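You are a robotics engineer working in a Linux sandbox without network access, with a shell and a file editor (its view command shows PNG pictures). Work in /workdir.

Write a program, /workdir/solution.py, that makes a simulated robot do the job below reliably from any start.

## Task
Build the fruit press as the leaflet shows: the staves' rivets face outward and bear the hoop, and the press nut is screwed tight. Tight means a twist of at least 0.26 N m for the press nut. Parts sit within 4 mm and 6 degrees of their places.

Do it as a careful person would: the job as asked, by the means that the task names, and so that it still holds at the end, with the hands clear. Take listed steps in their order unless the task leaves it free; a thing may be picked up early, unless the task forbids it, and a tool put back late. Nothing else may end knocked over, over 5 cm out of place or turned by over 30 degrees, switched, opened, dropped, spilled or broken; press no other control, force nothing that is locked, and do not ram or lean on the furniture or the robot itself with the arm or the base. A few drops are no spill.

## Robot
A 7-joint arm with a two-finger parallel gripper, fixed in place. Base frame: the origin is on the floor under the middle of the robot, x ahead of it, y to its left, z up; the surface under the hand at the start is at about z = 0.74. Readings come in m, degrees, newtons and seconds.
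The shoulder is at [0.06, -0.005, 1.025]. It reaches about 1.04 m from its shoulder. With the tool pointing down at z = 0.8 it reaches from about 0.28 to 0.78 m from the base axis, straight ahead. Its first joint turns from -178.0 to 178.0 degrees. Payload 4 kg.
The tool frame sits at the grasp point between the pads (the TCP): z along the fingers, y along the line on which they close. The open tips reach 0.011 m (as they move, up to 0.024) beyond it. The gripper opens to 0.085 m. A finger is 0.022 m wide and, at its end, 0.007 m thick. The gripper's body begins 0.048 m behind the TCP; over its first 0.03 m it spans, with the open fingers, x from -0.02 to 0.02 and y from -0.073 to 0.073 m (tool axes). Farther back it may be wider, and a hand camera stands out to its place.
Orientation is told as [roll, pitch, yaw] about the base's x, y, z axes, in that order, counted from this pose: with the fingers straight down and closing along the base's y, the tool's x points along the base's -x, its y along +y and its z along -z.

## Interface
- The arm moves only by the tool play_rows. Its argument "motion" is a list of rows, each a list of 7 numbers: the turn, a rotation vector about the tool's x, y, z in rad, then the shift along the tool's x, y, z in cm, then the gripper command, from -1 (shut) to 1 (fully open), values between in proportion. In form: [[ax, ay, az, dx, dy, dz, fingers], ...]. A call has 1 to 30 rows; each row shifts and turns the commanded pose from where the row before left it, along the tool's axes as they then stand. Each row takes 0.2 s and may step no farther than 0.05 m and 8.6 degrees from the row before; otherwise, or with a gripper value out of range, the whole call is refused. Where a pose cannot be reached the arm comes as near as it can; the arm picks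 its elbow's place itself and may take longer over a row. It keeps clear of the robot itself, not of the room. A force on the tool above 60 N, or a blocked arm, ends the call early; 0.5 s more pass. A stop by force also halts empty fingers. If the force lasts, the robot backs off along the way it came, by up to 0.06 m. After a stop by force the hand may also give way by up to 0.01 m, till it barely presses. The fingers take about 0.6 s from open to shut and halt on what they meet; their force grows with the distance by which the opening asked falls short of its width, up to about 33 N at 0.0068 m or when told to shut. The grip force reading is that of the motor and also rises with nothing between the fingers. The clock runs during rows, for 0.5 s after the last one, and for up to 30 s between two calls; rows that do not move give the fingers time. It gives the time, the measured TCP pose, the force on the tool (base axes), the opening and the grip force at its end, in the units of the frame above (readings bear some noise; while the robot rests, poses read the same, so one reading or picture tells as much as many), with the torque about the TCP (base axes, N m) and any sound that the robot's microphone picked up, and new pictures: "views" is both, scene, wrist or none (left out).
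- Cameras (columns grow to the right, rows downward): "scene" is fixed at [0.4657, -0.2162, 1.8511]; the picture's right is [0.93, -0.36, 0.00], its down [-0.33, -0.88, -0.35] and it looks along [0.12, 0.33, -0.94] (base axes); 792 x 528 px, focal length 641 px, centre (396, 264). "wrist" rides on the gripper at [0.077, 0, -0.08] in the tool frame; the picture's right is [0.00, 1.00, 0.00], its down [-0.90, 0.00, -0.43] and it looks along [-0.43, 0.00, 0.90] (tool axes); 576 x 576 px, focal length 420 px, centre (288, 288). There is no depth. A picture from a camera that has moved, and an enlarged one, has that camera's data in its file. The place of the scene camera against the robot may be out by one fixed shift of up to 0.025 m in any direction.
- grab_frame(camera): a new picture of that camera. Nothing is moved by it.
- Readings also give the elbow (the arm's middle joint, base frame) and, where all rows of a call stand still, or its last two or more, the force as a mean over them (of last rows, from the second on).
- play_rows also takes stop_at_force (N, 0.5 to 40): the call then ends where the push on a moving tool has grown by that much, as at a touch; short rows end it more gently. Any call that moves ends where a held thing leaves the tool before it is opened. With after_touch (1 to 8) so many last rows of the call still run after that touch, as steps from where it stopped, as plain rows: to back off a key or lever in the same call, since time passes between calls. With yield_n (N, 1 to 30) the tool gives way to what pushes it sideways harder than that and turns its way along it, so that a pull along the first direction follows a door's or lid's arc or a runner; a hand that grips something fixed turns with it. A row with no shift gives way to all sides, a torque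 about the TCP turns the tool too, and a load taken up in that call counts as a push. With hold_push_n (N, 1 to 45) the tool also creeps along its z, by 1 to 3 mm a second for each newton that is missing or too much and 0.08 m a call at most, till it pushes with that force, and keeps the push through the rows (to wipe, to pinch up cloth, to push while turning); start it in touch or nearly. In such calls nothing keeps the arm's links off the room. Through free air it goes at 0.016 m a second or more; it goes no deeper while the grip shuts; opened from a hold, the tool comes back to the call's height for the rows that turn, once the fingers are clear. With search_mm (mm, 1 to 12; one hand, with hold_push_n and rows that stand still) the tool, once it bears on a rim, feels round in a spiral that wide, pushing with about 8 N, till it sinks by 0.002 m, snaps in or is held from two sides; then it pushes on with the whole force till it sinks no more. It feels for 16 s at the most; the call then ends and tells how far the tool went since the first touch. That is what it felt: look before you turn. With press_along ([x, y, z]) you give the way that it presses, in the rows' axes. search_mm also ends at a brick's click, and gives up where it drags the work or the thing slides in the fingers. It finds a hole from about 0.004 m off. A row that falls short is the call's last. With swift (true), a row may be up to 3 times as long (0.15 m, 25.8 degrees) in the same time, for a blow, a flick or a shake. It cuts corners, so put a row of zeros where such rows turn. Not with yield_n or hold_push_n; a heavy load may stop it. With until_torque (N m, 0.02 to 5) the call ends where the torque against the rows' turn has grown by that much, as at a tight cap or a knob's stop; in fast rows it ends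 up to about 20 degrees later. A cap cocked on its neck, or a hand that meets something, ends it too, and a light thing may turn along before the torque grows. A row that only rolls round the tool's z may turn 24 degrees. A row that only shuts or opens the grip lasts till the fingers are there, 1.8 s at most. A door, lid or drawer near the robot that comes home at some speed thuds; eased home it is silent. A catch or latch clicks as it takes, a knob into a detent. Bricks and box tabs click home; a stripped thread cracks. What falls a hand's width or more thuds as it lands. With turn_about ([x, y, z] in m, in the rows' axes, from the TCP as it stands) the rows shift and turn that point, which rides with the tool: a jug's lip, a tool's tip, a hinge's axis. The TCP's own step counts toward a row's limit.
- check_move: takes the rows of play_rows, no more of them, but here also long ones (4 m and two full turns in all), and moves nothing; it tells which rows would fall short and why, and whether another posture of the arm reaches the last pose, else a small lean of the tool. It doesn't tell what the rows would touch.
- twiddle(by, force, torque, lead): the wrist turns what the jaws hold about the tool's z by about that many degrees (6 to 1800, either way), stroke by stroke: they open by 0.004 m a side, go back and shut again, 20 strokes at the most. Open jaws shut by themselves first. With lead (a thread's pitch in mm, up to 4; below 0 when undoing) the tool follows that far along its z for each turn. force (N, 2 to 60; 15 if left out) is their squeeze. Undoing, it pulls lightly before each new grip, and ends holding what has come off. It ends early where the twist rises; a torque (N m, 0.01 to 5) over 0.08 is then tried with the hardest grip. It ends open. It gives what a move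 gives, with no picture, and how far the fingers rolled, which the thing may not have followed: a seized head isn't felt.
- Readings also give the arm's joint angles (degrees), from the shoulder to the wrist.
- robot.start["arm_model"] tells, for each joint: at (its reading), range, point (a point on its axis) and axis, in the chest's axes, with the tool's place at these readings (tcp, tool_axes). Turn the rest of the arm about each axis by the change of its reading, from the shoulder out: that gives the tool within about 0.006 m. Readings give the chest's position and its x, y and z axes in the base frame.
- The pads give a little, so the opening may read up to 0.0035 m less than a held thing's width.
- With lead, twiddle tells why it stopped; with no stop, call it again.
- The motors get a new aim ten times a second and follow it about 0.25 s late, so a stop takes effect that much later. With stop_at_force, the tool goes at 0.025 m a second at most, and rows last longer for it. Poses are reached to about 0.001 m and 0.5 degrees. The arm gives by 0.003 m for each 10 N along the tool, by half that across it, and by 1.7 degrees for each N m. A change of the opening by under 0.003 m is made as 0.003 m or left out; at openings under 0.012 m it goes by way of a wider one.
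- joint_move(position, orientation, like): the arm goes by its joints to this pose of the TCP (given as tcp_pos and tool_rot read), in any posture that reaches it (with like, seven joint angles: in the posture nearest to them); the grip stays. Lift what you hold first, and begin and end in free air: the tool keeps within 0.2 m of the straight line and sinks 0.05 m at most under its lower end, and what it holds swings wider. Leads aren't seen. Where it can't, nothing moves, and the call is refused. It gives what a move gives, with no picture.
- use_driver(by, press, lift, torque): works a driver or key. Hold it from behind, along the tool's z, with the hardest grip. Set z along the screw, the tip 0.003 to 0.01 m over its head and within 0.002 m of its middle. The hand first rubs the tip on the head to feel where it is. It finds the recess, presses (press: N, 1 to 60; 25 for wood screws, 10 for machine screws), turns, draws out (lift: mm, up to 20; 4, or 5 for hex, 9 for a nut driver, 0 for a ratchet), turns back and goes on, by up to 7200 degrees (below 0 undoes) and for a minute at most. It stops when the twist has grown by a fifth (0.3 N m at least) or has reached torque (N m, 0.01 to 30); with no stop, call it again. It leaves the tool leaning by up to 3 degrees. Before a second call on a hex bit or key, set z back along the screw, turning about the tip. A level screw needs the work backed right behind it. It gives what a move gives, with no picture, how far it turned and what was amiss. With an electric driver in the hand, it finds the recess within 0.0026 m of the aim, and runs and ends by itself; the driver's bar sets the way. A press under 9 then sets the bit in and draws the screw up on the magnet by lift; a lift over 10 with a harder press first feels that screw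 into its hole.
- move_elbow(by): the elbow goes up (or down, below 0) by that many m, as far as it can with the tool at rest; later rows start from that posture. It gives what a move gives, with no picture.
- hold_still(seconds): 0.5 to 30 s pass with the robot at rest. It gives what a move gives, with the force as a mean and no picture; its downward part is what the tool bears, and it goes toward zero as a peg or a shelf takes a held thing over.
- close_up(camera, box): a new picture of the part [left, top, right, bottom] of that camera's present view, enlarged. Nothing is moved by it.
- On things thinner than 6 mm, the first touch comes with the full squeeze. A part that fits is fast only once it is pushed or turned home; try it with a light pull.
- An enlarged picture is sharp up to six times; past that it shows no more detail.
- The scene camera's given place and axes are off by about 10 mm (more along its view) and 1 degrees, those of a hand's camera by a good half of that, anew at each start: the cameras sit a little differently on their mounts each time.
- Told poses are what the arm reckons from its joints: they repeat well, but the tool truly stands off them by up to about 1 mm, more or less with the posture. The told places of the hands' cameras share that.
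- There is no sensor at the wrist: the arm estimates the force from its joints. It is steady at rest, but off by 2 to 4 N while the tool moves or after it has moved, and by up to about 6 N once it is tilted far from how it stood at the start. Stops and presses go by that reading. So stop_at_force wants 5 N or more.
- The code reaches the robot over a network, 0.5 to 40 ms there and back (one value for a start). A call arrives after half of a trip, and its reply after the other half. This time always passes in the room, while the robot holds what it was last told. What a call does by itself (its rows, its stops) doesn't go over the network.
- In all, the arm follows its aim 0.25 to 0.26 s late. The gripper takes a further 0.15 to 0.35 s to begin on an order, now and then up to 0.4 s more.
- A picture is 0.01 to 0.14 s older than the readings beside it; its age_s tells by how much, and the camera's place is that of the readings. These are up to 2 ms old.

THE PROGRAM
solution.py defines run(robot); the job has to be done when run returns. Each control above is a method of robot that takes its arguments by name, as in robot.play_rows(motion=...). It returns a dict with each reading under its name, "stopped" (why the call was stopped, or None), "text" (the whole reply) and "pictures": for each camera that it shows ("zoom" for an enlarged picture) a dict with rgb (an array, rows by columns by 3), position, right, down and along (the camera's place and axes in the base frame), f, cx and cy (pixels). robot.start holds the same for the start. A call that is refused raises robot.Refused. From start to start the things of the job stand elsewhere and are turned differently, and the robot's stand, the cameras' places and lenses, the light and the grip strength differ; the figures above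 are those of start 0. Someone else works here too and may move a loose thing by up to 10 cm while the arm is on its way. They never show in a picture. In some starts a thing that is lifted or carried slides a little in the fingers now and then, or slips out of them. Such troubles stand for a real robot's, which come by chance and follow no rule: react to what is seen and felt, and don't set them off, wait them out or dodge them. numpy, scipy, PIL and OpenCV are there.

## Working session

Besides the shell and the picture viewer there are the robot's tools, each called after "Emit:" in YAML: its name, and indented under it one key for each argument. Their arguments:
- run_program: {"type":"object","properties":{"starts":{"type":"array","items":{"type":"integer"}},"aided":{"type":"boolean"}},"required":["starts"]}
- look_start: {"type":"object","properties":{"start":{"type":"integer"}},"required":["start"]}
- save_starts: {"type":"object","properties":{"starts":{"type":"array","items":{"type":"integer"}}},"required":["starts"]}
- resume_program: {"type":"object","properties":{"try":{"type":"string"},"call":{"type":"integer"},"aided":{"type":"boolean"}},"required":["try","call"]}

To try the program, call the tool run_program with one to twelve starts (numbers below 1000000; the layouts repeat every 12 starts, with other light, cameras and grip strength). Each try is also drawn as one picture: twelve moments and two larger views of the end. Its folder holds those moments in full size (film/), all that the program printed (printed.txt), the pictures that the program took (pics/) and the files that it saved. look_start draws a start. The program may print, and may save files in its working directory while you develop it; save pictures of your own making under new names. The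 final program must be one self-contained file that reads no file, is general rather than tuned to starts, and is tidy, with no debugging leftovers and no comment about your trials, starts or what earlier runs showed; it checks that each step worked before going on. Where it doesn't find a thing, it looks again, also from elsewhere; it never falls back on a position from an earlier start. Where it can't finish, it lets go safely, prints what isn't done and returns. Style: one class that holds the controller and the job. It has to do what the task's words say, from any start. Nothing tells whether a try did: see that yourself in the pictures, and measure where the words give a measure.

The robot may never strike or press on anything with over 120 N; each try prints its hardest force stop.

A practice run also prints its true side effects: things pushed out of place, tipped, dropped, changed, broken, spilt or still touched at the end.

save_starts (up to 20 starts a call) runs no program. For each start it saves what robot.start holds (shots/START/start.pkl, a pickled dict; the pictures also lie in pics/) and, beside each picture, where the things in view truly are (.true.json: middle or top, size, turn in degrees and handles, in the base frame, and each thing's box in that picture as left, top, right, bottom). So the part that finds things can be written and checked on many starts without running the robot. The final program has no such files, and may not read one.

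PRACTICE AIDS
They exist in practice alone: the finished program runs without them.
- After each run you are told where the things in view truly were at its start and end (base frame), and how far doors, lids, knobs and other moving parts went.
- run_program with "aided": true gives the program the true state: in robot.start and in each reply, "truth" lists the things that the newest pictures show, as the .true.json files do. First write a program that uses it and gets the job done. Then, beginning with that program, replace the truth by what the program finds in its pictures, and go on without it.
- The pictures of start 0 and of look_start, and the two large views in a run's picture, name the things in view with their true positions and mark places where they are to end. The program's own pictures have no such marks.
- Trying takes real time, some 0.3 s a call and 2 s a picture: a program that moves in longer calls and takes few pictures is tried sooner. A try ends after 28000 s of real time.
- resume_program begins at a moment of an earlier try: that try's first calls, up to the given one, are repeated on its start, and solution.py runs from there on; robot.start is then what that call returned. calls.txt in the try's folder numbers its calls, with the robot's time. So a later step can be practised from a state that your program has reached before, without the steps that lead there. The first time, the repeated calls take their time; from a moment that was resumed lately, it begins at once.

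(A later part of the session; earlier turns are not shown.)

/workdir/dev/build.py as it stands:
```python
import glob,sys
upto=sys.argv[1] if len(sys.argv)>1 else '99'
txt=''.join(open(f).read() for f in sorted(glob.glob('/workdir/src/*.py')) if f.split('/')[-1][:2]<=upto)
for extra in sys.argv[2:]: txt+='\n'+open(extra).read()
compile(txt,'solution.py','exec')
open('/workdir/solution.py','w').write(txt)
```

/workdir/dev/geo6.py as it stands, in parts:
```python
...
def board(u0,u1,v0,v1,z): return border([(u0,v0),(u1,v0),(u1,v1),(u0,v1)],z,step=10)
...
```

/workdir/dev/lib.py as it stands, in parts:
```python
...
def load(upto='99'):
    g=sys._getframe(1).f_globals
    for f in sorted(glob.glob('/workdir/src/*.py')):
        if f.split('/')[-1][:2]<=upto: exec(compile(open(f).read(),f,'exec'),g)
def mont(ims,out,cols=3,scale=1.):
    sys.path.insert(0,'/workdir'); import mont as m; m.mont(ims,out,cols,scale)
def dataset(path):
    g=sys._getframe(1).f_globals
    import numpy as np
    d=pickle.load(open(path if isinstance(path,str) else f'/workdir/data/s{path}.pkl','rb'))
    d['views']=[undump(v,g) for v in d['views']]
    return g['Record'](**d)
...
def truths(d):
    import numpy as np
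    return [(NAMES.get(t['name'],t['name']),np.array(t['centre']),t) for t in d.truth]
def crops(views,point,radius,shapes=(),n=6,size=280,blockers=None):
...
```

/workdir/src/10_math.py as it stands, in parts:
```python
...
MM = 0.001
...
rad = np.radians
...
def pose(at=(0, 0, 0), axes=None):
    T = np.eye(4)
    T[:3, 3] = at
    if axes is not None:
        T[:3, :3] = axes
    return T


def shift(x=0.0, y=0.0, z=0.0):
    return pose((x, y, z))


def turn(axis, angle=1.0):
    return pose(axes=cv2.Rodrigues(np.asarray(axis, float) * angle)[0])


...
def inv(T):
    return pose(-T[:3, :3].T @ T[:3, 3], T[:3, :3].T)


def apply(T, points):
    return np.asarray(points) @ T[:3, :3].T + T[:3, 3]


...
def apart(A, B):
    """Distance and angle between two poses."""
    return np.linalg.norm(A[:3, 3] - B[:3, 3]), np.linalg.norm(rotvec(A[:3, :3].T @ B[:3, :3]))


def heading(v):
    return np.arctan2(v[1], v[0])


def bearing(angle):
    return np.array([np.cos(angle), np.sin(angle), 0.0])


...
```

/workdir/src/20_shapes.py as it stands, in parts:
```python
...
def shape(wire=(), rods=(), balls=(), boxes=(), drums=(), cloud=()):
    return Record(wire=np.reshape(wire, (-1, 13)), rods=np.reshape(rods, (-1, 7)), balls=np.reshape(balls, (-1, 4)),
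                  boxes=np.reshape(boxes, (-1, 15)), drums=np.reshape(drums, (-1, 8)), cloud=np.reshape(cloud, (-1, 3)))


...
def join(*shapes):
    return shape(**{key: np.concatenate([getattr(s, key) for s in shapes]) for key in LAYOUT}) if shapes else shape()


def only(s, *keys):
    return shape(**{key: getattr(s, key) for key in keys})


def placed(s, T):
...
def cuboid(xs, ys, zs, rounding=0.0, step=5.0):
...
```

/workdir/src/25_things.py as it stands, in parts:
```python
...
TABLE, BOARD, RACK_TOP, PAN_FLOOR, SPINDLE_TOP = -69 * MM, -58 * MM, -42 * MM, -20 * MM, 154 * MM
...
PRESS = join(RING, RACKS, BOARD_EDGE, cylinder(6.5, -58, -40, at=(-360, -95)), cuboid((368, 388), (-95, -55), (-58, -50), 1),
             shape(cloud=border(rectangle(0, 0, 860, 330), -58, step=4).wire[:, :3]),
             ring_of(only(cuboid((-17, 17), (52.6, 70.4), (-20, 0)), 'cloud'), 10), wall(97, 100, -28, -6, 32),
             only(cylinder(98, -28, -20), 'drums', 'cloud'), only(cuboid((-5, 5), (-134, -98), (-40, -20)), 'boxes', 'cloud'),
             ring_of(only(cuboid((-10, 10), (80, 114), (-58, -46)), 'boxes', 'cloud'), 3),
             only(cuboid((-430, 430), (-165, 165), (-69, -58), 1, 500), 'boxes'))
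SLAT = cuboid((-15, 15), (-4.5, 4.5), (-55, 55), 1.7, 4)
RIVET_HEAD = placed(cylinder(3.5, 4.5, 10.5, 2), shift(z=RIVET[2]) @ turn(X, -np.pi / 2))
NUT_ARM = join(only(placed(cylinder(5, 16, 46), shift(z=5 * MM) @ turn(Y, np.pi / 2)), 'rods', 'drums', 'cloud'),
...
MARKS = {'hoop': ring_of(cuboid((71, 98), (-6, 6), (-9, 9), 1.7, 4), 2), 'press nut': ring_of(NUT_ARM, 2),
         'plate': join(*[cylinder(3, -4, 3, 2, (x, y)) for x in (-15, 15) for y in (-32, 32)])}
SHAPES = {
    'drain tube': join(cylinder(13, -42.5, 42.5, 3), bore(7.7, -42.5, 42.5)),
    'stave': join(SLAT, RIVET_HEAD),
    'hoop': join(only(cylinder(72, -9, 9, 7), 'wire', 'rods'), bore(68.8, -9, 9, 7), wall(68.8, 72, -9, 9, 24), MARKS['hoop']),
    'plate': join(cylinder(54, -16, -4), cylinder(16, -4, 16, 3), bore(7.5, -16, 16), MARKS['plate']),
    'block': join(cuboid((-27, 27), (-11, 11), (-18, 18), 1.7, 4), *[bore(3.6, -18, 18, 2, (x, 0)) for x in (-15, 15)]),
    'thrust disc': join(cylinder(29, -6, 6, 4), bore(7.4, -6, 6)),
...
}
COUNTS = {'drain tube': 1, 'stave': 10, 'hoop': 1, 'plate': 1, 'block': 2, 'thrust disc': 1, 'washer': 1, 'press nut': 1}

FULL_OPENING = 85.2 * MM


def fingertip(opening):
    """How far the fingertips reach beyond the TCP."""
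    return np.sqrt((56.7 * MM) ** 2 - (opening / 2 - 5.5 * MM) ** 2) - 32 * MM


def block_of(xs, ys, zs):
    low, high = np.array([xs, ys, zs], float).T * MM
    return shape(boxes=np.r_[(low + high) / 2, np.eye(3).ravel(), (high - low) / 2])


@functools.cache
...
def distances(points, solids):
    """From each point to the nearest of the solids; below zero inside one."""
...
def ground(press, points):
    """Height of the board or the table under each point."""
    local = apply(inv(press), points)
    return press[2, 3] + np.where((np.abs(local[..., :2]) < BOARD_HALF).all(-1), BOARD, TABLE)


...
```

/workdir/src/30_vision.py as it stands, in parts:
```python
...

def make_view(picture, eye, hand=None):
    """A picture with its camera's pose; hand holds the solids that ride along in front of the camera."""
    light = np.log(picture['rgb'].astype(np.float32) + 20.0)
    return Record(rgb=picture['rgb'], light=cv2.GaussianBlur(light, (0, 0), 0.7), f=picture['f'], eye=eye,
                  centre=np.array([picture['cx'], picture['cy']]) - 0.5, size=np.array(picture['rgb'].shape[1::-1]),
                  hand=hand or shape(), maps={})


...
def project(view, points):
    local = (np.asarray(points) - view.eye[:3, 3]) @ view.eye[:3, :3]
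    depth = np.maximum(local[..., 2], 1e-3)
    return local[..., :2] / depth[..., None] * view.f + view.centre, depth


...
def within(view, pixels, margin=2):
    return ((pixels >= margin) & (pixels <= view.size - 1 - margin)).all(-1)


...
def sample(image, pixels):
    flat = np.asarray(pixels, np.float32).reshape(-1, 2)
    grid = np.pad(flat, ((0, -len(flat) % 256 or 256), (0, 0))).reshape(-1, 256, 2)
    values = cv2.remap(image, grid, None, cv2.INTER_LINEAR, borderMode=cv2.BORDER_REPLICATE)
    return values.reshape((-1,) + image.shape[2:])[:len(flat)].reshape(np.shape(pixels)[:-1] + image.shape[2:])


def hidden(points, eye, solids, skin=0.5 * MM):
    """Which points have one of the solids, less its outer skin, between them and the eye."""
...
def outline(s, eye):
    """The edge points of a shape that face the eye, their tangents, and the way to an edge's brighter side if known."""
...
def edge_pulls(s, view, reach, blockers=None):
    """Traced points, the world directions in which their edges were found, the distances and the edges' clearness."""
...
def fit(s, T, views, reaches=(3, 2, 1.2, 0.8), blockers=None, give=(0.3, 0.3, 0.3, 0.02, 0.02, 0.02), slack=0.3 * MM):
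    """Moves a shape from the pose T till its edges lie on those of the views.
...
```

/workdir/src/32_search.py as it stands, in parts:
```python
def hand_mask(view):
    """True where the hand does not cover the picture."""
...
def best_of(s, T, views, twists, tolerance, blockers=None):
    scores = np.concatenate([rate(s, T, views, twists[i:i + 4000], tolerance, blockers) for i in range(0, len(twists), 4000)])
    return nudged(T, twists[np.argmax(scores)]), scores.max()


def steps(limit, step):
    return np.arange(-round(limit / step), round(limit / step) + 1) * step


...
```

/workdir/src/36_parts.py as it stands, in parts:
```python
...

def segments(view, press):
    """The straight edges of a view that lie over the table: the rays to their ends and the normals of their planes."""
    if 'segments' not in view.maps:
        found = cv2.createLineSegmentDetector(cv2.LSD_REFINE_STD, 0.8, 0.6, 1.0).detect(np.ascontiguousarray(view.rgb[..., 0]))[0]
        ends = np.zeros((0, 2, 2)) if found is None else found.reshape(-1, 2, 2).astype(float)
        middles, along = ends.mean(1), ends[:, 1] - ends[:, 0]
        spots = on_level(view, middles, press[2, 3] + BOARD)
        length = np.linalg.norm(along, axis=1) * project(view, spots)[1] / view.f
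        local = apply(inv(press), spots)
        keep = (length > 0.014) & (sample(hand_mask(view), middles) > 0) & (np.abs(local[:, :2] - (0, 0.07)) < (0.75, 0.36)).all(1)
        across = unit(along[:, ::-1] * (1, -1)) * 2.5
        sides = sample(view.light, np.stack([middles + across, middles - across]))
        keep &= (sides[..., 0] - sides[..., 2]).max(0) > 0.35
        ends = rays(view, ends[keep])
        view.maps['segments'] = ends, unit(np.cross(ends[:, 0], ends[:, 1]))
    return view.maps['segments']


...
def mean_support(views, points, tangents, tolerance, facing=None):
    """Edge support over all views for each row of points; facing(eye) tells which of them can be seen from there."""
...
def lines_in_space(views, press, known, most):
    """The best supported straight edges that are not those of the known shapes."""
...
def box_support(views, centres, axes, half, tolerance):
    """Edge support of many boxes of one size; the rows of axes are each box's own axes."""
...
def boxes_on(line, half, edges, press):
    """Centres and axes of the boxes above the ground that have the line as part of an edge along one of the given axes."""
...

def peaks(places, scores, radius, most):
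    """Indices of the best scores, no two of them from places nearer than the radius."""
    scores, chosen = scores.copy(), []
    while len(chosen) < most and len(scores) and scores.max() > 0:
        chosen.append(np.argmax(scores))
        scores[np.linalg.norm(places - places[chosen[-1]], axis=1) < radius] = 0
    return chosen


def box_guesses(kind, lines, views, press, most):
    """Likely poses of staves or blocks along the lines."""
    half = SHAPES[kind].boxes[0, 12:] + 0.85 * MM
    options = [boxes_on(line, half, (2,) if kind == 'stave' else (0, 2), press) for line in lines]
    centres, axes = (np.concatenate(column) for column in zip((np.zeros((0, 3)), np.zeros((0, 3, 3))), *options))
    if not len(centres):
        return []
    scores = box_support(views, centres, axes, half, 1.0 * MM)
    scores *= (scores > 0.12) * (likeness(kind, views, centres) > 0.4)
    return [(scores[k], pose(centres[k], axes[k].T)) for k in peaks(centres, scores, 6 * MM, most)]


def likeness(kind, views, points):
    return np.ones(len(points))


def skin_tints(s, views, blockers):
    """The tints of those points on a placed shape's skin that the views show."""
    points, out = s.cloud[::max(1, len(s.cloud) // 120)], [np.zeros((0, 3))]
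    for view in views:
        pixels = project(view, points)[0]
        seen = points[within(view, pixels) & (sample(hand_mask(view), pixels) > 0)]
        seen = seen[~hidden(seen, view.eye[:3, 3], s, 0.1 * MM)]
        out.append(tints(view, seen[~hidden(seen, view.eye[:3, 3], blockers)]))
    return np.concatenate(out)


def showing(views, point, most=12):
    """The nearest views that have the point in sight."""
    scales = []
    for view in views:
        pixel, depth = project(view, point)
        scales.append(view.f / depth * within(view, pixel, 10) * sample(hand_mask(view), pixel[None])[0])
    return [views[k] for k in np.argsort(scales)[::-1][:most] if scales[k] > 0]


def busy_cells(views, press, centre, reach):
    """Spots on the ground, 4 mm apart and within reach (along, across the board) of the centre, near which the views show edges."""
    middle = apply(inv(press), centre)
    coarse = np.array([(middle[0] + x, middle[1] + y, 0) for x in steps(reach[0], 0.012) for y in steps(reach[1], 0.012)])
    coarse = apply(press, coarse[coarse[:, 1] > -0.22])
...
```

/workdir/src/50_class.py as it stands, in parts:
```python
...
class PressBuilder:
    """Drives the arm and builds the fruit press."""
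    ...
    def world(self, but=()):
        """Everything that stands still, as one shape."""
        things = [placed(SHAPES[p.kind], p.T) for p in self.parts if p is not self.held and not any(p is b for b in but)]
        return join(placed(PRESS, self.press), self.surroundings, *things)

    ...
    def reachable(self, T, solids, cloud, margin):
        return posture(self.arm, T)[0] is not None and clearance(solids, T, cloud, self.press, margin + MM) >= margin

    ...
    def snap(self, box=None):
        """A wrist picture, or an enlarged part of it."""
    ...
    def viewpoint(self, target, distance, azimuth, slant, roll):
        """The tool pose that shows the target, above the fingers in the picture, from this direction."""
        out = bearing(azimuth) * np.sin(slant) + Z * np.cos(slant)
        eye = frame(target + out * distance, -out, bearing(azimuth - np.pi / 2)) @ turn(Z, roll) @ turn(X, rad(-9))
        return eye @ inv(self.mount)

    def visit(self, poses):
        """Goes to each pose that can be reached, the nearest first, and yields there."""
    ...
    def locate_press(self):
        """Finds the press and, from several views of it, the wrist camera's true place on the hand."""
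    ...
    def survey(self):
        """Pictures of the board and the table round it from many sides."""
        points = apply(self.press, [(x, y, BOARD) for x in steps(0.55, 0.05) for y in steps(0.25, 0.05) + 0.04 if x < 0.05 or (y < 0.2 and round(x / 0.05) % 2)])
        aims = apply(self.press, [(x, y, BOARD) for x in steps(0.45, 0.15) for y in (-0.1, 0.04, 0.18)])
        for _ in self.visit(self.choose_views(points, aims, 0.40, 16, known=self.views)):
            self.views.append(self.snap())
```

View /workdir/tmp/a.png

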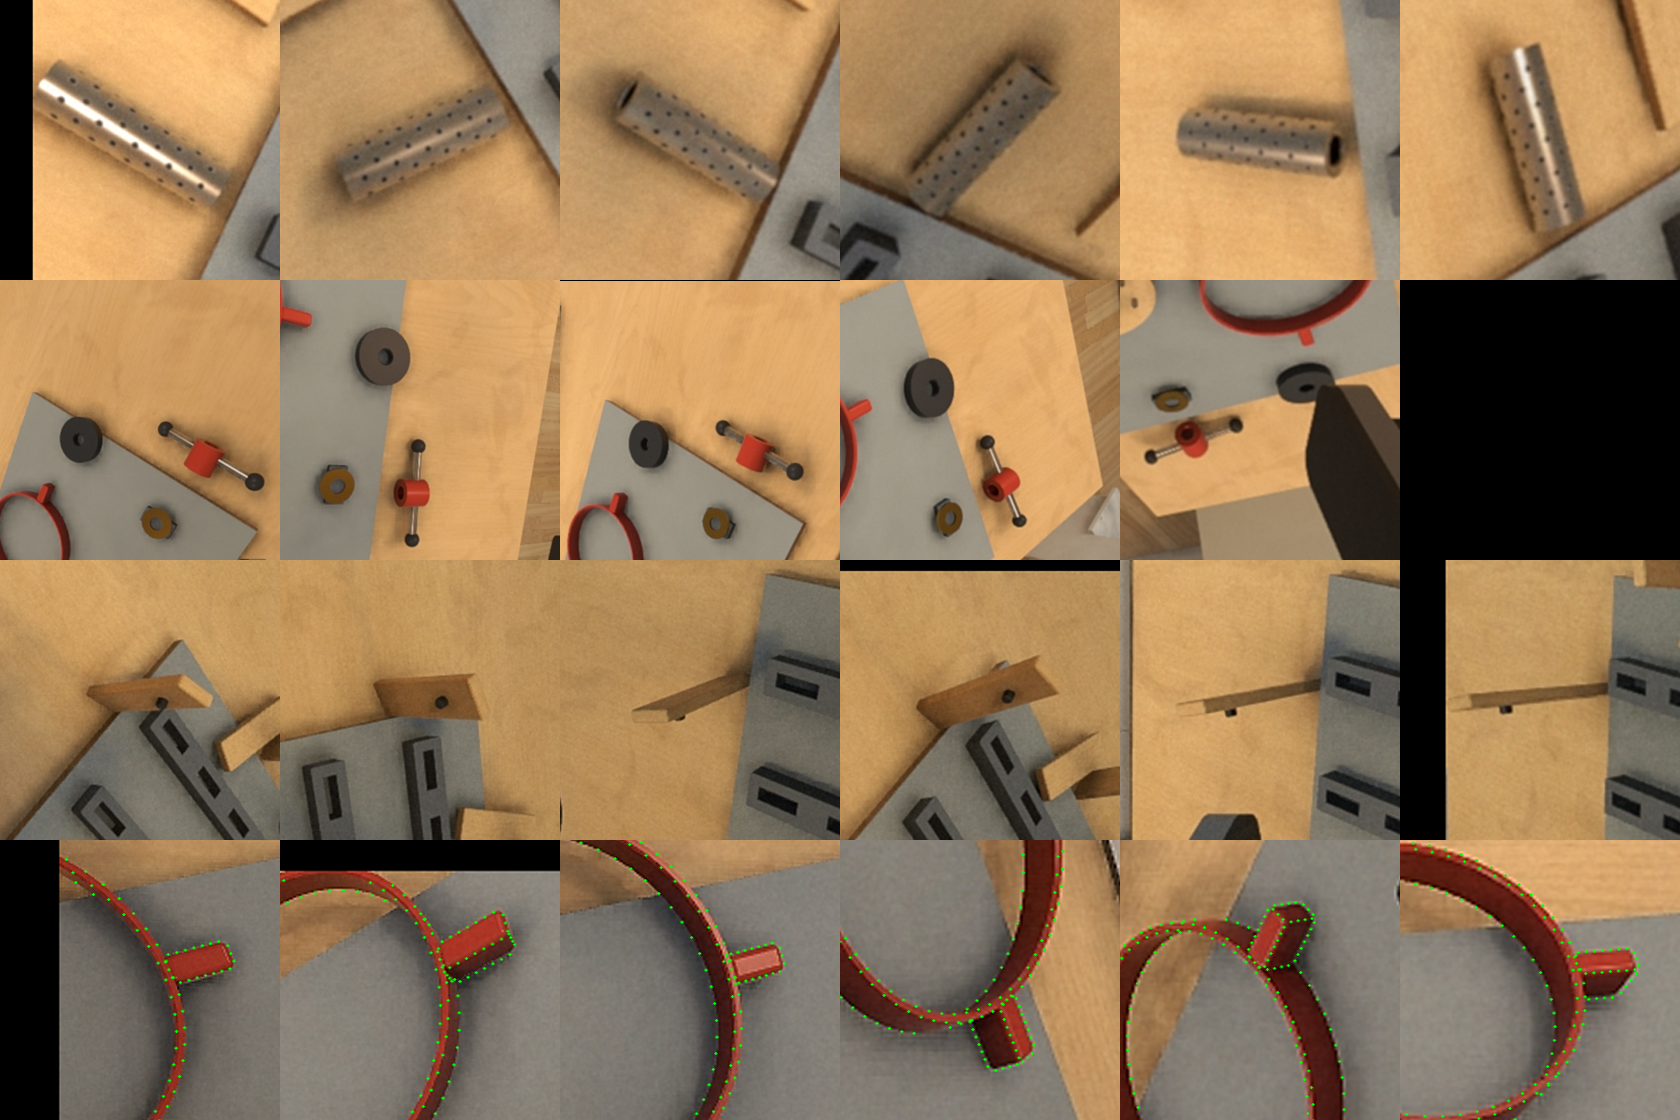

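```bash
cd /workdir && python3 - <<'E'
p='src/36_parts.py';s=open(p).read()
seg=s[s.index("def segments("):s.index("def peaks(")]
peaks=s[s.index("def peaks("):s.index("def box_guesses(")]
head='''

def board_tint(views, press):
    """The log colour of the bare grey board."""
    spots = apply(press, [(x, y, BOARD) for x in steps(0.42, 0.02) for y in steps(0.14, 0.02) if np.hypot(x, y) > 0.13])
    seen = [(view, project(view, spots)[0]) for view in views]
    return np.median(np.concatenate([sample(view.light, pixels[in_sight(view, pixels)]) for view, pixels in seen]), 0)


def in_sight(view, pixels, margin=2):
    return within(view, pixels, margin) & (sample(hand_mask(view), pixels) > 0)


def showing(views, point, most=12):
    """The views that have the point in sight, the sharpest first."""
    scales = []
    for view in views:
        pixel, depth = project(view, point[None])
        scales.append((view.f / depth * in_sight(view, pixel, 10))[0])
    return [views[k] for k in np.argsort(scales)[::-1][:most] if scales[k] > 0]


def finish_mask(view, finish):
    """Where a view shows this finish."""
    if finish not in view.maps:
        red, green, blue = np.moveaxis(cv2.GaussianBlur(view.light, (0, 0), 0.8) - view.grey, 2, 0)
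        warm, yellow = red - green, green - blue
        if finish == 'dotted':
            grey = view.light.mean(2)
            size = int(view.f * 0.017) // 2 * 2 + 1
            strokes = [np.ones((1, size)), np.ones((size, 1)), np.eye(size - 2), np.eye(size - 2)[::-1]]
            pit = np.min([cv2.morphologyEx(grey, cv2.MORPH_BLACKHAT, k.astype(np.uint8)) for k in strokes], 0)
            dots = (pit > 0.1) & (pit >= cv2.dilate(pit, np.ones((3, 3), np.uint8))) & (warm < 0.36)
            mask = cv2.boxFilter(dots.astype(np.float32), -1, (3 * size, 3 * size), normalize=False) > 2.5
        else:
            mask = {'pale wood': (warm > 0.12) & (warm < 0.45) & (yellow > 0.17) & (green > -1.15),
                    'brown wood': (warm > 0.24) & (warm < 0.56) & (yellow > 0.14) & (green < -0.1),
                    'red': warm > 0.44, 'iron': (np.abs(warm) < 0.17) & (np.abs(yellow) < 0.17) & (green < -0.3),
                    'brass': (warm > 0.06) & (warm < 0.36) & (yellow > 0.22)}[finish]
        view.maps[finish] = mask.astype(np.uint8)
    return view.maps[finish]


def likeness(kind, views, points, blockers=None):
    """For each row of points, the share of their sightings that show the finish of this kind of part."""
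    total, count = np.zeros(len(points)), np.full(len(points), 1e-3)
    for view in views:
        rows = np.flatnonzero(within(view, project(view, points.mean(1))[0], -60))
        pixels = project(view, points[rows])[0]
        seen = in_sight(view, pixels)
        if blockers is not None:
            seen[seen] = ~hidden(points[rows][seen], view.eye[:3, 3], blockers)
        total[rows] += (sample(finish_mask(view, FINISHES[kind]), pixels) * seen).sum(1)
        count[rows] += seen.sum(1)
    return total / count


'''
tail='''def box_guesses(kind, lines, views, press, most):
    """Likely poses of staves or blocks along the lines."""
    half = SHAPES[kind].boxes[0, 12:] + 0.85 * MM
    options = [boxes_on(line, half, (2,) if kind == 'stave' else (0, 1, 2), press) for line in lines]
    centres, axes = (np.concatenate(column) for column in zip((np.zeros((0, 3)), np.zeros((0, 3, 3))), *options))
    alike = likeness(kind, views, centres[:, None] + CORES[kind] @ axes)
    centres, axes, alike = centres[alike > 0.4], axes[alike > 0.4], alike[alike > 0.4]
    scores = box_support(views, centres, axes, half, 1.0 * MM) * alike
    return [pose(centres[k], axes[k].T) for k in peaks(centres, scores * (scores > 0.1), 5 * MM, most)]


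def climb(s, T, views, blockers, tilt, reach):
    """Improves the pose of a shape by trying many small changes, ever finer."""
    chance = np.random.default_rng(0)
    for share in (1.0, 0.7, 0.45, 0.3, 0.2):
        twists = chance.uniform(-1, 1, (300, 6)) * share * np.array([tilt, tilt, tilt, reach, reach, 1.5 * reach])
        twists[0], twists[1:60, :3] = 0, 0
        T, _ = best_of(s, T, views, twists, max(1.0 * MM, 0.45 * share * reach), blockers)
    return T


def round_guesses(kind, cells, views, press, blockers, most):
    """Likely poses of a round part that stands or lies on one of the cells."""
    s = SHAPES[kind]
    body = shape(wire=s.wire[:len(s.wire) - len(MARKS.get(kind, shape()).wire)], rods=s.rods[:1], drums=s.drums[:2])
    cells = np.c_[cells[:, :2], ground(press, cells)]
    cells = cells[likeness(kind, views, cells[:, None] + CORES[kind][:4] * (1, 1, 0) + 0.012 * Z) > 0.28]
    lying = np.arange(12) * np.pi / 12 if kind in ('drain tube', 'press nut') else []
    options = []
    for R, extra in itertools.product([np.eye(4)] + [turn(Z, a) @ turn(Y, np.pi / 2) for a in lying], (0, 0.008, 0.017)):
        here = placed(body, R)
        points, tangents, _ = outline(here, 9.0 * Z)
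        keep = np.flatnonzero(~hidden(points, 9.0 * Z, here))
        keep = keep[np.linspace(0, len(keep) - 1, 20).astype(int)]
        centres = cells + (extra - apply(R, s.cloud)[:, 2].min()) * Z
        scores = mean_support(views, centres[:, None] + points[keep], np.broadcast_to(tangents[keep], (len(cells), 20, 3)), 2 * MM)
        best = np.argsort(-scores)[:300]
        scores = scores[best] * likeness(kind, views, centres[best, None] + apply(R, CORES[kind]))
        options += [(scores[k], shift(*centres[best[k]]) @ R) for k in peaks(centres[best], scores, 0.02, most)]
    guesses = []
    for k in peaks(np.array([T[:3, 3] for _, T in options]), np.array([score for score, _ in options]), 0.012, most):
        T = options[k][1]
        near = showing(views, T[:3, 3], 9)
        T = climb(body, T, near, blockers, min(0.45, 0.012 / max(s.drums[0, 6:])), 0.006)
        for T in [T, T @ turn(X, np.pi)] if kind == 'press nut' else [T]:
            if kind in MARKS:
                T, _ = best_of(MARKS[kind], T, near, np.c_[np.outer(rad(np.arange(0, 180, 2.5)), T[:3, 2]), np.zeros((72, 3))], 1.2 * MM)
            guesses.append(T)
    return guesses


def body_of(kind):
    """A part as far as it can be fitted without knowing which end of it is which."""
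    return SLAT if kind == 'stave' else BRICK if kind == 'block' else SHAPES[kind]


def credit(kind, T, views, blockers):
    """How well the views bear out a part at this pose, from 0 to 1."""
    here, values = placed(only(body_of(kind), 'wire', 'rods', 'balls', 'boxes', 'drums'), T), []
    for view in views:
        _, _, misses, clear = edge_pulls(here, view, 0.8 * MM, blockers)
        values.append(np.minimum(clear / 0.45, 1) * np.exp(-0.5 * (misses / (0.7 * MM)) ** 2))
    values = np.concatenate(values + [np.zeros(12)])
    return values.mean() * min(1.0, likeness(kind, views, apply(T, CORES[kind])[None], blockers)[0] / 0.8)


def gap_between(kind, T, solids, press):
    """From a part to the nearest of the solids or the ground; below zero where they overlap."""
    points = apply(T, body_of(kind).cloud)
    near = shape(boxes=solids.boxes[np.linalg.norm(solids.boxes[:, :3] - T[:3, 3], axis=1) < 0.26], drums=solids.drums)
    return min(distances(points, near).min(), (points[:, 2] - ground(press, points)).min())


def detect(views, press, known, wanted, centre, reach):
    """The parts that the views show within reach (along, across the board) of the centre, at most so many of each kind.

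    known: the shapes that are not looked for."""
    middle = apply(inv(press), centre)
    cells = apply(press, [(middle[0] + x, middle[1] + y, 0) for x in steps(reach[0], 0.004) for y in steps(reach[1], 0.004)])
    lines = lines_in_space(views, press, known, 200) if wanted.get('stave') or wanted.get('block') else []
    options = []
    for kind, count in wanted.items():
        if count and kind in ('stave', 'block'):
            guesses = box_guesses(kind, lines, views, press, 14 + 9 * count)
        else:
            guesses = round_guesses(kind, cells, views, press, known, 5) if count else []
        for T in guesses:
            near = showing(views, T[:3, 3])
            T, _ = fit(body_of(kind), T, near, (2.5, 1.5, 1.0, 0.8), known)
            if (np.abs(apply(inv(press), T[:3, 3]) - middle)[:2] < reach).all():
                options.append(Record(kind=kind, T=T, near=near, credit=credit(kind, T, near, known)))
    found = []
    while options:
        options = [o for o in options if wanted[o.kind] > sum(p.kind == o.kind for p in found) and gap_between(o.kind, o.T, known, press) > -2.5 * MM]
        best = max(options, key=lambda o: o.credit, default=None)
        if best is None or best.credit < 0.33:
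            break
        found.append(Record(kind=best.kind, T=best.T, credit=best.credit))
        known = join(known, placed(body_of(best.kind), best.T))
        options.remove(next(o for o in options if o is best)) if False else None
        options = [o for o in options if o is not best]
        for o in options:
            if apart(o.T, best.T)[0] < 0.13 and gap_between(o.kind, o.T, known, press) > -2.5 * MM:
                o.credit = credit(o.kind, o.T, o.near, known)
    return found
'''
tail=tail.replace("        options.remove(next(o for o in options if o is best)) if False else None\n","")
open(p,'w').write(head+seg+peaks+tail)
p='src/25_things.py';s=open(p).read()
s=s.replace("""    'block': join(cuboid((-27, 27), (-11, 11), (-18, 18), 1.7, 4), *[""","""    'block': join(BRICK, *[""")
s=s.replace("RIVET_HEAD =","BRICK = cuboid((-27, 27), (-11, 11), (-18, 18), 1.7, 4)\nRIVET_HEAD =",1)
s=s.replace("""'press nut': 1}
""","""'press nut': 1}
FINISHES = {'drain tube': 'dotted', 'stave': 'pale wood', 'hoop': 'red', 'plate': 'pale wood', 'block': 'brown wood',
            'thrust disc': 'iron', 'washer': 'brass', 'press nut': 'red'}


def circle(radius, z):
    return [radius * bearing(a) + z * Z for a in rad([0, 90, 180, 270, 45, 135, 225, 315])]


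# Points that lie well inside a part's outline from wherever it is seen.
CORES = {kind: np.array(points) * MM for kind, points in {
    'drain tube': [(0, 0, z) for z in (-28, -14, 0, 14, 28)], 'stave': [(x, 0, z) for x in (-9, 9) for z in (-47, -16, 8, 47)],
    'hoop': circle(70.4, 3), 'plate': circle(44, -6), 'block': [(x, 0, z) for x in (-22, 0, 22) for z in (-9, 9)],
    'thrust disc': circle(19, 3), 'washer': circle(13, 1), 'press nut': circle(10, -3)}.items()}
""")
open(p,'w').write(s)
p='src/30_vision.py';s=open(p).read()
s=s.replace("def make_view(picture, eye, hand=None):","def make_view(picture, eye, hand=None, grey=0.0):").replace("hand=hand or shape(), maps={})","hand=hand or shape(), grey=grey, maps={})")
open(p,'w').write(s)
E
cd dev && cat > d5.py <<'E'
from lib import *
load('50')
for s in map(int,sys.argv[1:]):
    d=dataset(s);W=placed(PRESS,d.press);grey=board_tint(d.views,d.press)
    for v in d.views:v.grey=grey
    t=time.time();F=detect(d.views,d.press,W,COUNTS,apply(d.press,(0,.06,0)),(.62,.28));out=[]
    pickle.dump([vars(p) for p in F],open(f'/workdir/data/f{s}.pkl','wb'))
    tr=truths(d)
    for p in F:
        e=min([np.linalg.norm(p.T[:3,3]-c) for k,c,_ in tr if k==p.kind]+[1])
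        ok=e<(.0045 if p.kind=='stave' else .003) or e==1
        out.append(f'{p.kind[:2]}{p.credit:.2f}'+('' if ok else f'!!{e*1000:.0f}'))
    miss=[(k,c.tolist()) for k,c,_ in tr if not any(p.kind==k and np.linalg.norm(p.T[:3,3]-c)<.0045 for p in F)]
    print(s,f'{time.time()-t:.0f}s',len(F),' '.join(out),miss,flush=True)
E
cat > both.sh <<'E'
export OMP_NUM_THREADS=1 OPENBLAS_NUM_THREADS=1
python3 $1 0 1 2 3 4 5 > ../tmp/o1 2>&1 & python3 $1 6 7 8 9 10 11 > ../tmp/o2 2>&1; wait; cat ../tmp/o1 ../tmp/o2
E
bash both.sh d5.py
```

```text
Traceback (most recent call last):
  File "/workdir/dev/d5.py", line 6, in <module>
    t=time.time();F=detect(d.views,d.press,W,COUNTS,apply(d.press,(0,.06,0)),(.62,.28));out=[]
                    ~~~~~~^^^^^^^^^^^^^^^^^^^^^^^^^^^^^^^^^^^^^^^^^^^^^^^^^^^^^^^^^^^^^
  File "/workdir/src/36_parts.py", line 264, in detect
    guesses = round_guesses(kind, cells, views, press, known, 5) if count else []
              ~~~~~~~~~~~~~^^^^^^^^^^^^^^^^^^^^^^^^^^^^^^^^^^^^^
  File "/workdir/src/36_parts.py", line 222, in round_guesses
    T = climb(body, T, near, blockers, min(0.45, 0.012 / max(s.drums[0, 6:])), 0.006)
                                                             ~~~~~~~^^^^^^^
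IndexError: index 0 is out of bounds for axis 0 with size 0
Traceback (most recent call last):
  File "/workdir/dev/d5.py", line 6, in <module>
    t=time.time();F=detect(d.views,d.press,W,COUNTS,apply(d.press,(0,.06,0)),(.62,.28));out=[]
                    ~~~~~~^^^^^^^^^^^^^^^^^^^^^^^^^^^^^^^^^^^^^^^^^^^^^^^^^^^^^^^^^^^^^
  File "/workdir/src/36_parts.py", line 264, in detect
    guesses = round_guesses(kind, cells, views, press, known, 5) if count else []
              ~~~~~~~~~~~~~^^^^^^^^^^^^^^^^^^^^^^^^^^^^^^^^^^^^^
  File "/workdir/src/36_parts.py", line 222, in round_guesses
    T = climb(body, T, near, blockers, min(0.45, 0.012 / max(s.drums[0, 6:])), 0.006)
                                                             ~~~~~~~^^^^^^^
IndexError: index 0 is out of bounds for axis 0 with size 0
```

```bash
cd /workdir && python3 - <<'E'
p='src/36_parts.py';s=open(p).read()
s=s.replace("min(0.45, 0.012 / max(s.drums[0, 6:]))","min(0.45, 0.013 / np.linalg.norm(body.wire[:, :3], axis=1).max())")
open(p,'w').write(s)
E
cd dev; bash both.sh d5.py
```

```text
0 36s 18 pl0.71 pr0.68 th0.68!!4 st0.63 st0.61 dr0.61 st0.61 st0.60 bl0.59 st0.59 st0.59 wa0.59 st0.58 st0.56 st0.56 st0.55 bl0.55 ho0.53 []
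1 38s 18 th0.82 pl0.80 dr0.79 bl0.80 st0.78 pr0.77 wa0.77 st0.76 bl0.76 st0.73 st0.71 st0.71 st0.71 st0.67 st0.64 st0.63 ho0.62 st0.57 []
2 33s 18 bl0.78 st0.76 pl0.75 bl0.75 st0.71 st0.71 st0.71 st0.70 wa0.69 dr0.69 th0.68 st0.68 st0.67 st0.66 st0.64 pr0.62 st0.60 ho0.53 []
3 35s 17 bl0.72 st0.71 pl0.68 th0.68 st0.68 st0.67 bl0.67 st0.66 st0.66 st0.65 st0.64 dr0.64 wa0.62 st0.62 st0.61 st0.60 ho0.49 []
4 43s 18 th0.86 pr0.82 st0.82 pl0.81 st0.80 wa0.79 st0.78 bl0.77 dr0.76 st0.74 st0.74 st0.73 st0.72 st0.78 bl0.77 st0.75 st0.71 ho0.63 []
5 39s 18 bl0.84 pl0.82 th0.81 dr0.78 bl0.77 st0.80 st0.76 st0.76 wa0.75 st0.74 st0.74 pr0.74 st0.73 st0.72 st0.71 st0.70 ho0.59 st0.57 []
6 32s 18 bl0.78 bl0.72 st0.72 th0.72 st0.70 pl0.68 st0.67 st0.67 st0.67 st0.65 st0.65 pr0.62 wa0.61 st0.58 dr0.56 st0.53 st0.53!!18 ho0.53 [('stave', [0.359, -0.143, 0.752])]
7 35s 18 dr0.80 st0.80 bl0.80 bl0.79 pl0.78 st0.77 th0.77 st0.76 st0.75 st0.74 wa0.72 st0.72 pr0.71 st0.71 st0.72 st0.70 st0.70 ho0.59 []
8 35s 18 bl0.80 bl0.77 pl0.74 dr0.73 st0.69 st0.69 th0.68 wa0.67 st0.66 st0.66 pr0.64 st0.64 st0.63 st0.60 st0.58 ho0.57 st0.54!!781 st0.54 [('stave', [0.534, 0.485, 0.753])]
9 36s 18 st0.81 pl0.79 th0.78 st0.78 bl0.75 st0.75 dr0.74 st0.74 pr0.74 st0.73 st0.73 wa0.72 st0.72 bl0.73 st0.71 st0.63 ho0.57 st0.45!!373 [('stave', [0.593, 0.434, 0.758])]
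10 41s 18 pl0.71 th0.71 bl0.70 wa0.69 st0.69 bl0.68 dr0.68 st0.68 st0.67 pr0.65 st0.64 st0.64 st0.64 st0.63 st0.63 st0.62 ho0.59 st0.58 []
11 37s 18 pl0.74 th0.74 bl0.73 bl0.73 st0.69 pr0.69 wa0.68 st0.68 st0.66 dr0.65 st0.67 st0.65 st0.64 st0.58 st0.57 st0.53!!11 ho0.52 st0.39!!76 [('stave', [0.315, 0.441, 0.763]), ('stave', [0.119, 0.734, 0.795])]
```

```bash
cd /workdir/dev && cat > v3.py <<'E'
from lib import *
load('50')
ims=[]
for a in sys.argv[1:]:
    s,*c=a.split(',');d=dataset(int(s));F=[Record(**p) for p in pickle.load(open(f'/workdir/data/f{s}.pkl','rb'))]
    c=np.array(list(map(float,c))) if len(c)==3 else [p for p in F if p.kind=='stave'][int(c[0])].T[:3,3]
    print(s,np.round(apply(inv(d.press),c),3))
    ims+=crops(d.views,c,.085,[placed(body_of(p.kind),p.T) for p in F if np.linalg.norm(p.T[:3,3]-c)<.1],size=260)
mont(ims,'/workdir/tmp/a.png',6)
E
python3 v3.py 6,0.359,-0.143,0.752 8,0.534,0.485,0.753 8,8 9,0.593,0.434,0.758 9,9 11,0.315,0.441,0.763
```

```text
6 [-0.162 -0.175 -0.056]
8 [-0.176  0.191 -0.055]
8 [ 0.512 -0.215 -0.056]
9 [-0.048  0.146 -0.051]
9 [ 0.221 -0.178 -0.05 ]
11 [-0.099  0.004 -0.046]
```

View /workdir/tmp/a.png

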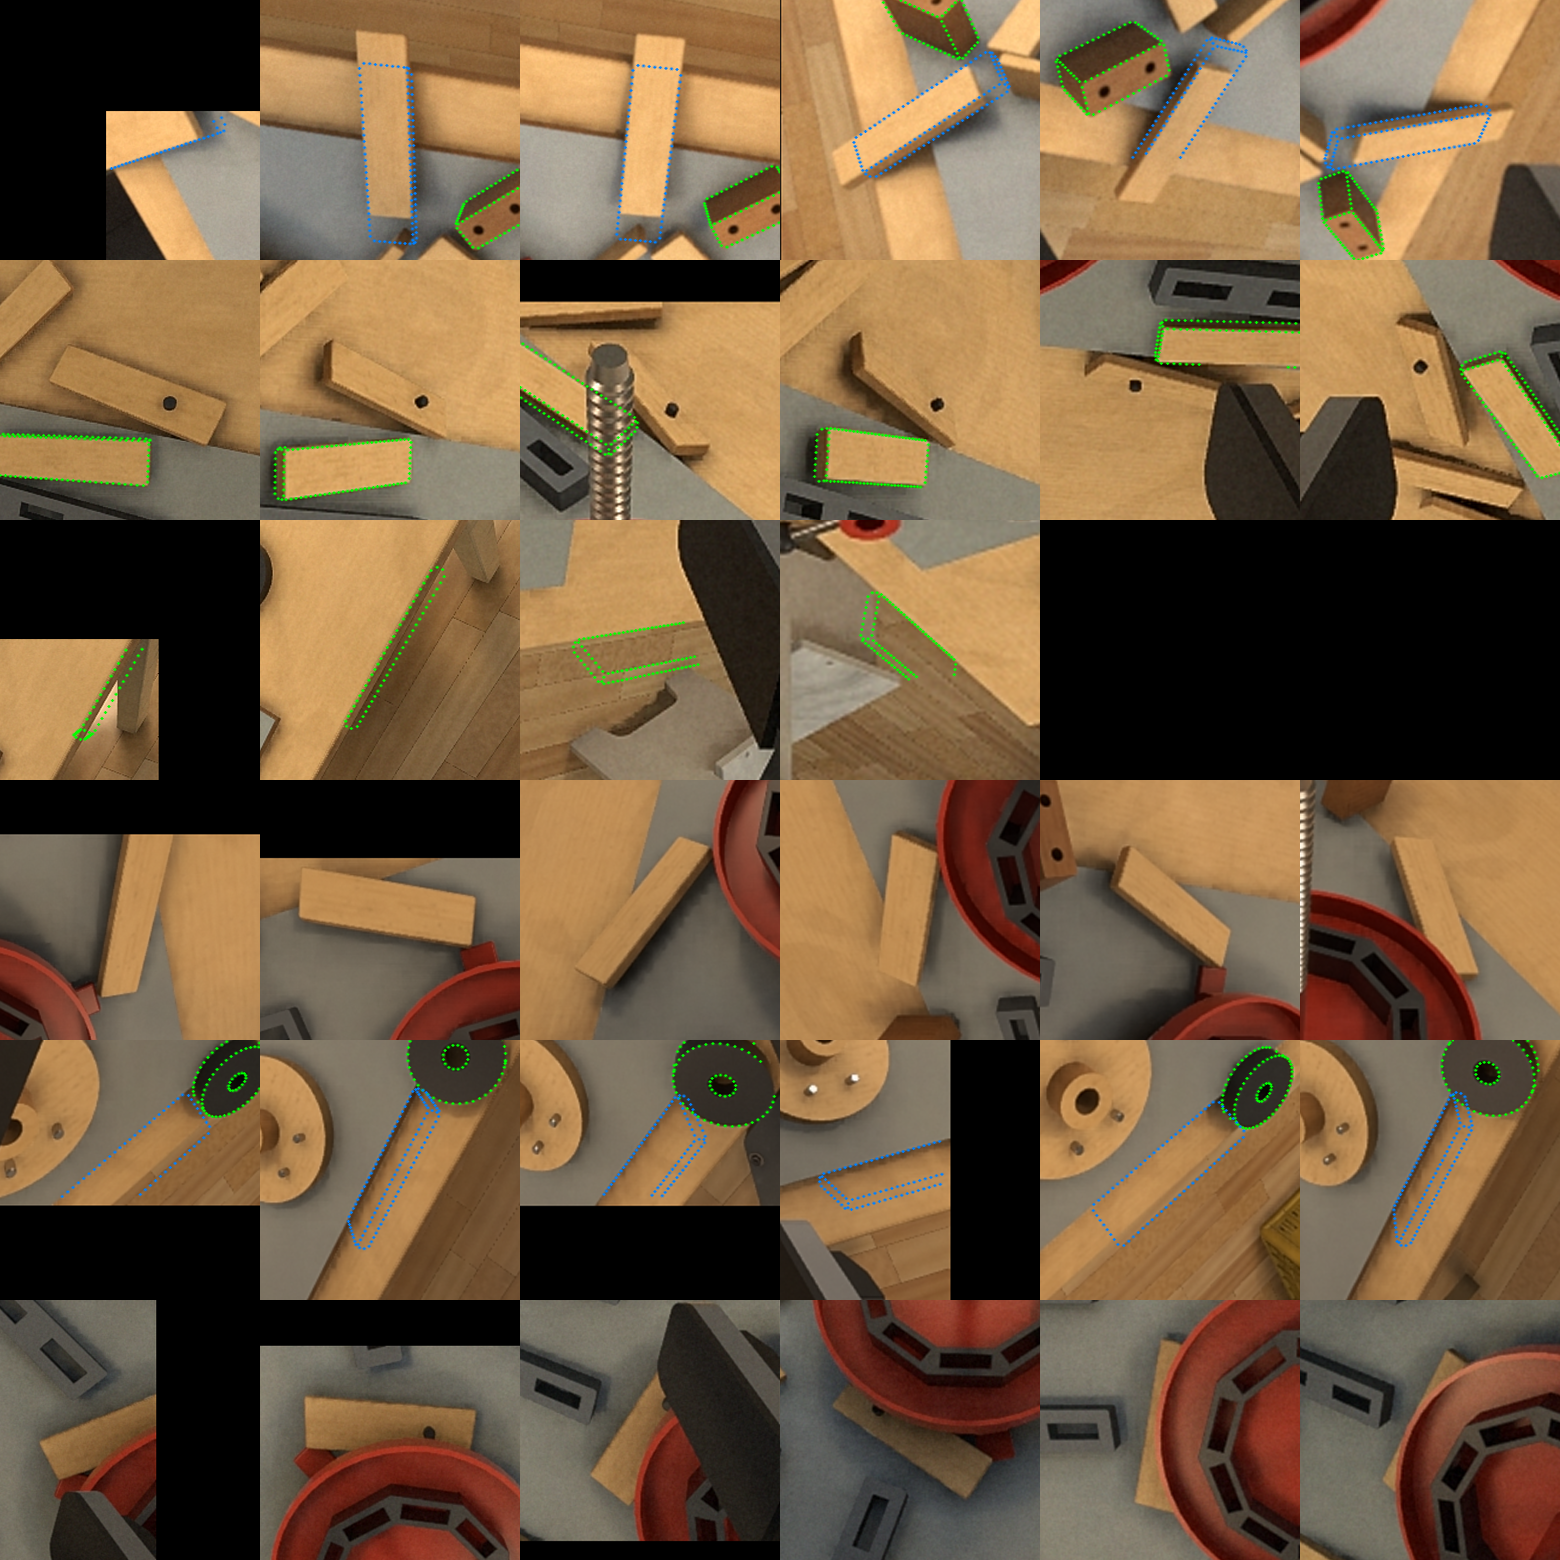

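```bash
cd /workdir/dev && cat > t_under.py <<'E'

import time,pickle
def dumpviews(views): return [dict(rgb=v.rgb,f=v.f,centre=v.centre,eye=v.eye,tool=getattr(v,'tool',None),hand=vars(v.hand)) for v in views]
def run(robot):
    B=PressBuilder(robot)
    B.locate_press()
    B.surroundings=shape(cloud=apply(B.press,[(x,y,z) for x in np.arange(.05,.5,.02) for y in (.19,.25) for z in np.arange(-.06,.26,.02)]+[(x,y,.055) for x in np.arange(-.5,-.15,.02) for y in np.arange(-.2,.25,.02)]+[(x,y,-.025) for x in np.arange(-.15,.5,.02) for y in np.arange(-.2,.25,.02)]))
    sol,cl=B.load(),B.world().cloud;P=[];out=[]
    back=heading(B.press[:3,0])
    for az,tgt in((0,(.06,0,-.04)),(-50,(.05,-.05,-.04)),(-90,(0,-.07,-.04)),(-130,(-.05,-.05,-.04)),(180,(-.07,0,-.04)),(140,(-.05,.05,-.04)),(110,(0,.09,-.04)),(-20,(.05,-.05,-.04))):
        c=apply(B.press,tgt)
        o=[B.viewpoint(c,d,back+rad(az),rad(sl),rad(r)) for sl in(78,70,62,54,46) for d in(.2,.25,.3) for r in(180,0,90,-90,135,-135)]
        P+=[T for T in o if B.reachable(T,sol,cl,.03)][:1]
    for T in B.visit(P): out.append(B.snap())
    pickle.dump(dict(views=dumpviews(out),press=B.press,mount=B.mount,truth=[]),open('survey.pkl','wb'))
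E
cd .. && python3 dev/build.py 50 dev/t_under.py
```

```text
(no output)
```

Emit:
run_program:
  starts: [11]
  aided: true

```text
start 11: the program ran to its end; ended at 43 s after 36 calls; force stops 0; side effects: none; picture: runs/009_start11/film.png
truly, at the start (base frame, m): press stave middle [0.315, 0.441, 0.763], turned -60.0 degrees; press stave middle [0.388, 0.622, 0.795], turned 25.0 degrees; press stave middle [0.148, 0.524, 0.757], turned 59.0 degrees; press stave middle [0.286, 0.711, 0.751], turned 115.0 degrees; press stave middle [0.562, 0.459, 0.795], turned 116.0 degrees; press stave middle [0.385, 0.558, 0.757], turned -161.0 degrees; press stave middle [0.324, 0.695, 0.795], turned 55.0 degrees; press stave middle [0.174, 0.369, 0.757], turned 48.0 degrees; press stave middle [0.461, 0.532, 0.751], turned -177.0 degrees; press stave middle [0.119, 0.734, 0.795], turned -26.0 degrees; pressing block middle [0.043, 0.436, 0.751], turned 115.0 degrees; pressing block middle [-0.008, 0.581, 0.769], turned -113.0 degrees; drain tube middle [0.345, 0.615, 0.793], turned -106.0 degrees; press hoop middle [0.603, 0.257, 0.76], turned -45.0 degrees; pressing plate middle [0.429, 0.165, 0.767], turned -126.0 degrees; thrust disc middle [0.474, 0.061, 0.757], turned 44.0 degrees
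truly, at the end (base frame, m): press stave middle [0.315, 0.441, 0.763], turned -60.0 degrees; press stave middle [0.388, 0.622, 0.795], turned 25.0 degrees; press stave middle [0.148, 0.524, 0.757], turned 59.0 degrees; press stave middle [0.286, 0.711, 0.751], turned 115.0 degrees; press stave middle [0.562, 0.459, 0.795], turned 116.0 degrees; press stave middle [0.385, 0.558, 0.757], turned -161.0 degrees; press stave middle [0.324, 0.695, 0.795], turned 55.0 degrees; press stave middle [0.174, 0.369, 0.757], turned 48.0 degrees; press stave middle [0.461, 0.532, 0.751], turned -177.0 degrees; press stave middle [0.119, 0.734, 0.795], turned -26.0 degrees; pressing block middle [0.043, 0.436, 0.751], turned 115.0 degrees; pressing block middle [-0.008, 0.581, 0.769], turned -113.0 degrees; drain tube middle [0.345, 0.615, 0.793], turned -106.0 degrees; press hoop middle [0.603, 0.257, 0.76], turned -45.0 degrees; pressing plate middle [0.429, 0.165, 0.767], turned -126.0 degrees; thrust disc middle [0.474, 0.061, 0.757], turned 44.0 degrees
```

```bash
cd /workdir/dev && cat > v4.py <<'E'
from lib import *
load('50')
d=dataset('/workdir/runs/009_start11/survey.pkl');ims=[]
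for v in d.views:
    im=v.rgb.copy()
    im=(255*(im/255.)**.7).astype(np.uint8)
    # turn upright
    p=project(v,d.press[:3,3]+np.outer([0,.05],Z))[0];a=np.degrees(np.arctan2(*(p[1]-p[0])*(1,-1)))
    im=np.rot90(im,int(round(a/90)));ims.append(np.ascontiguousarray(im))
mont(ims,'/workdir/tmp/a.png',4,.8)
E
python3 v4.py
```

```text
(no output)
```

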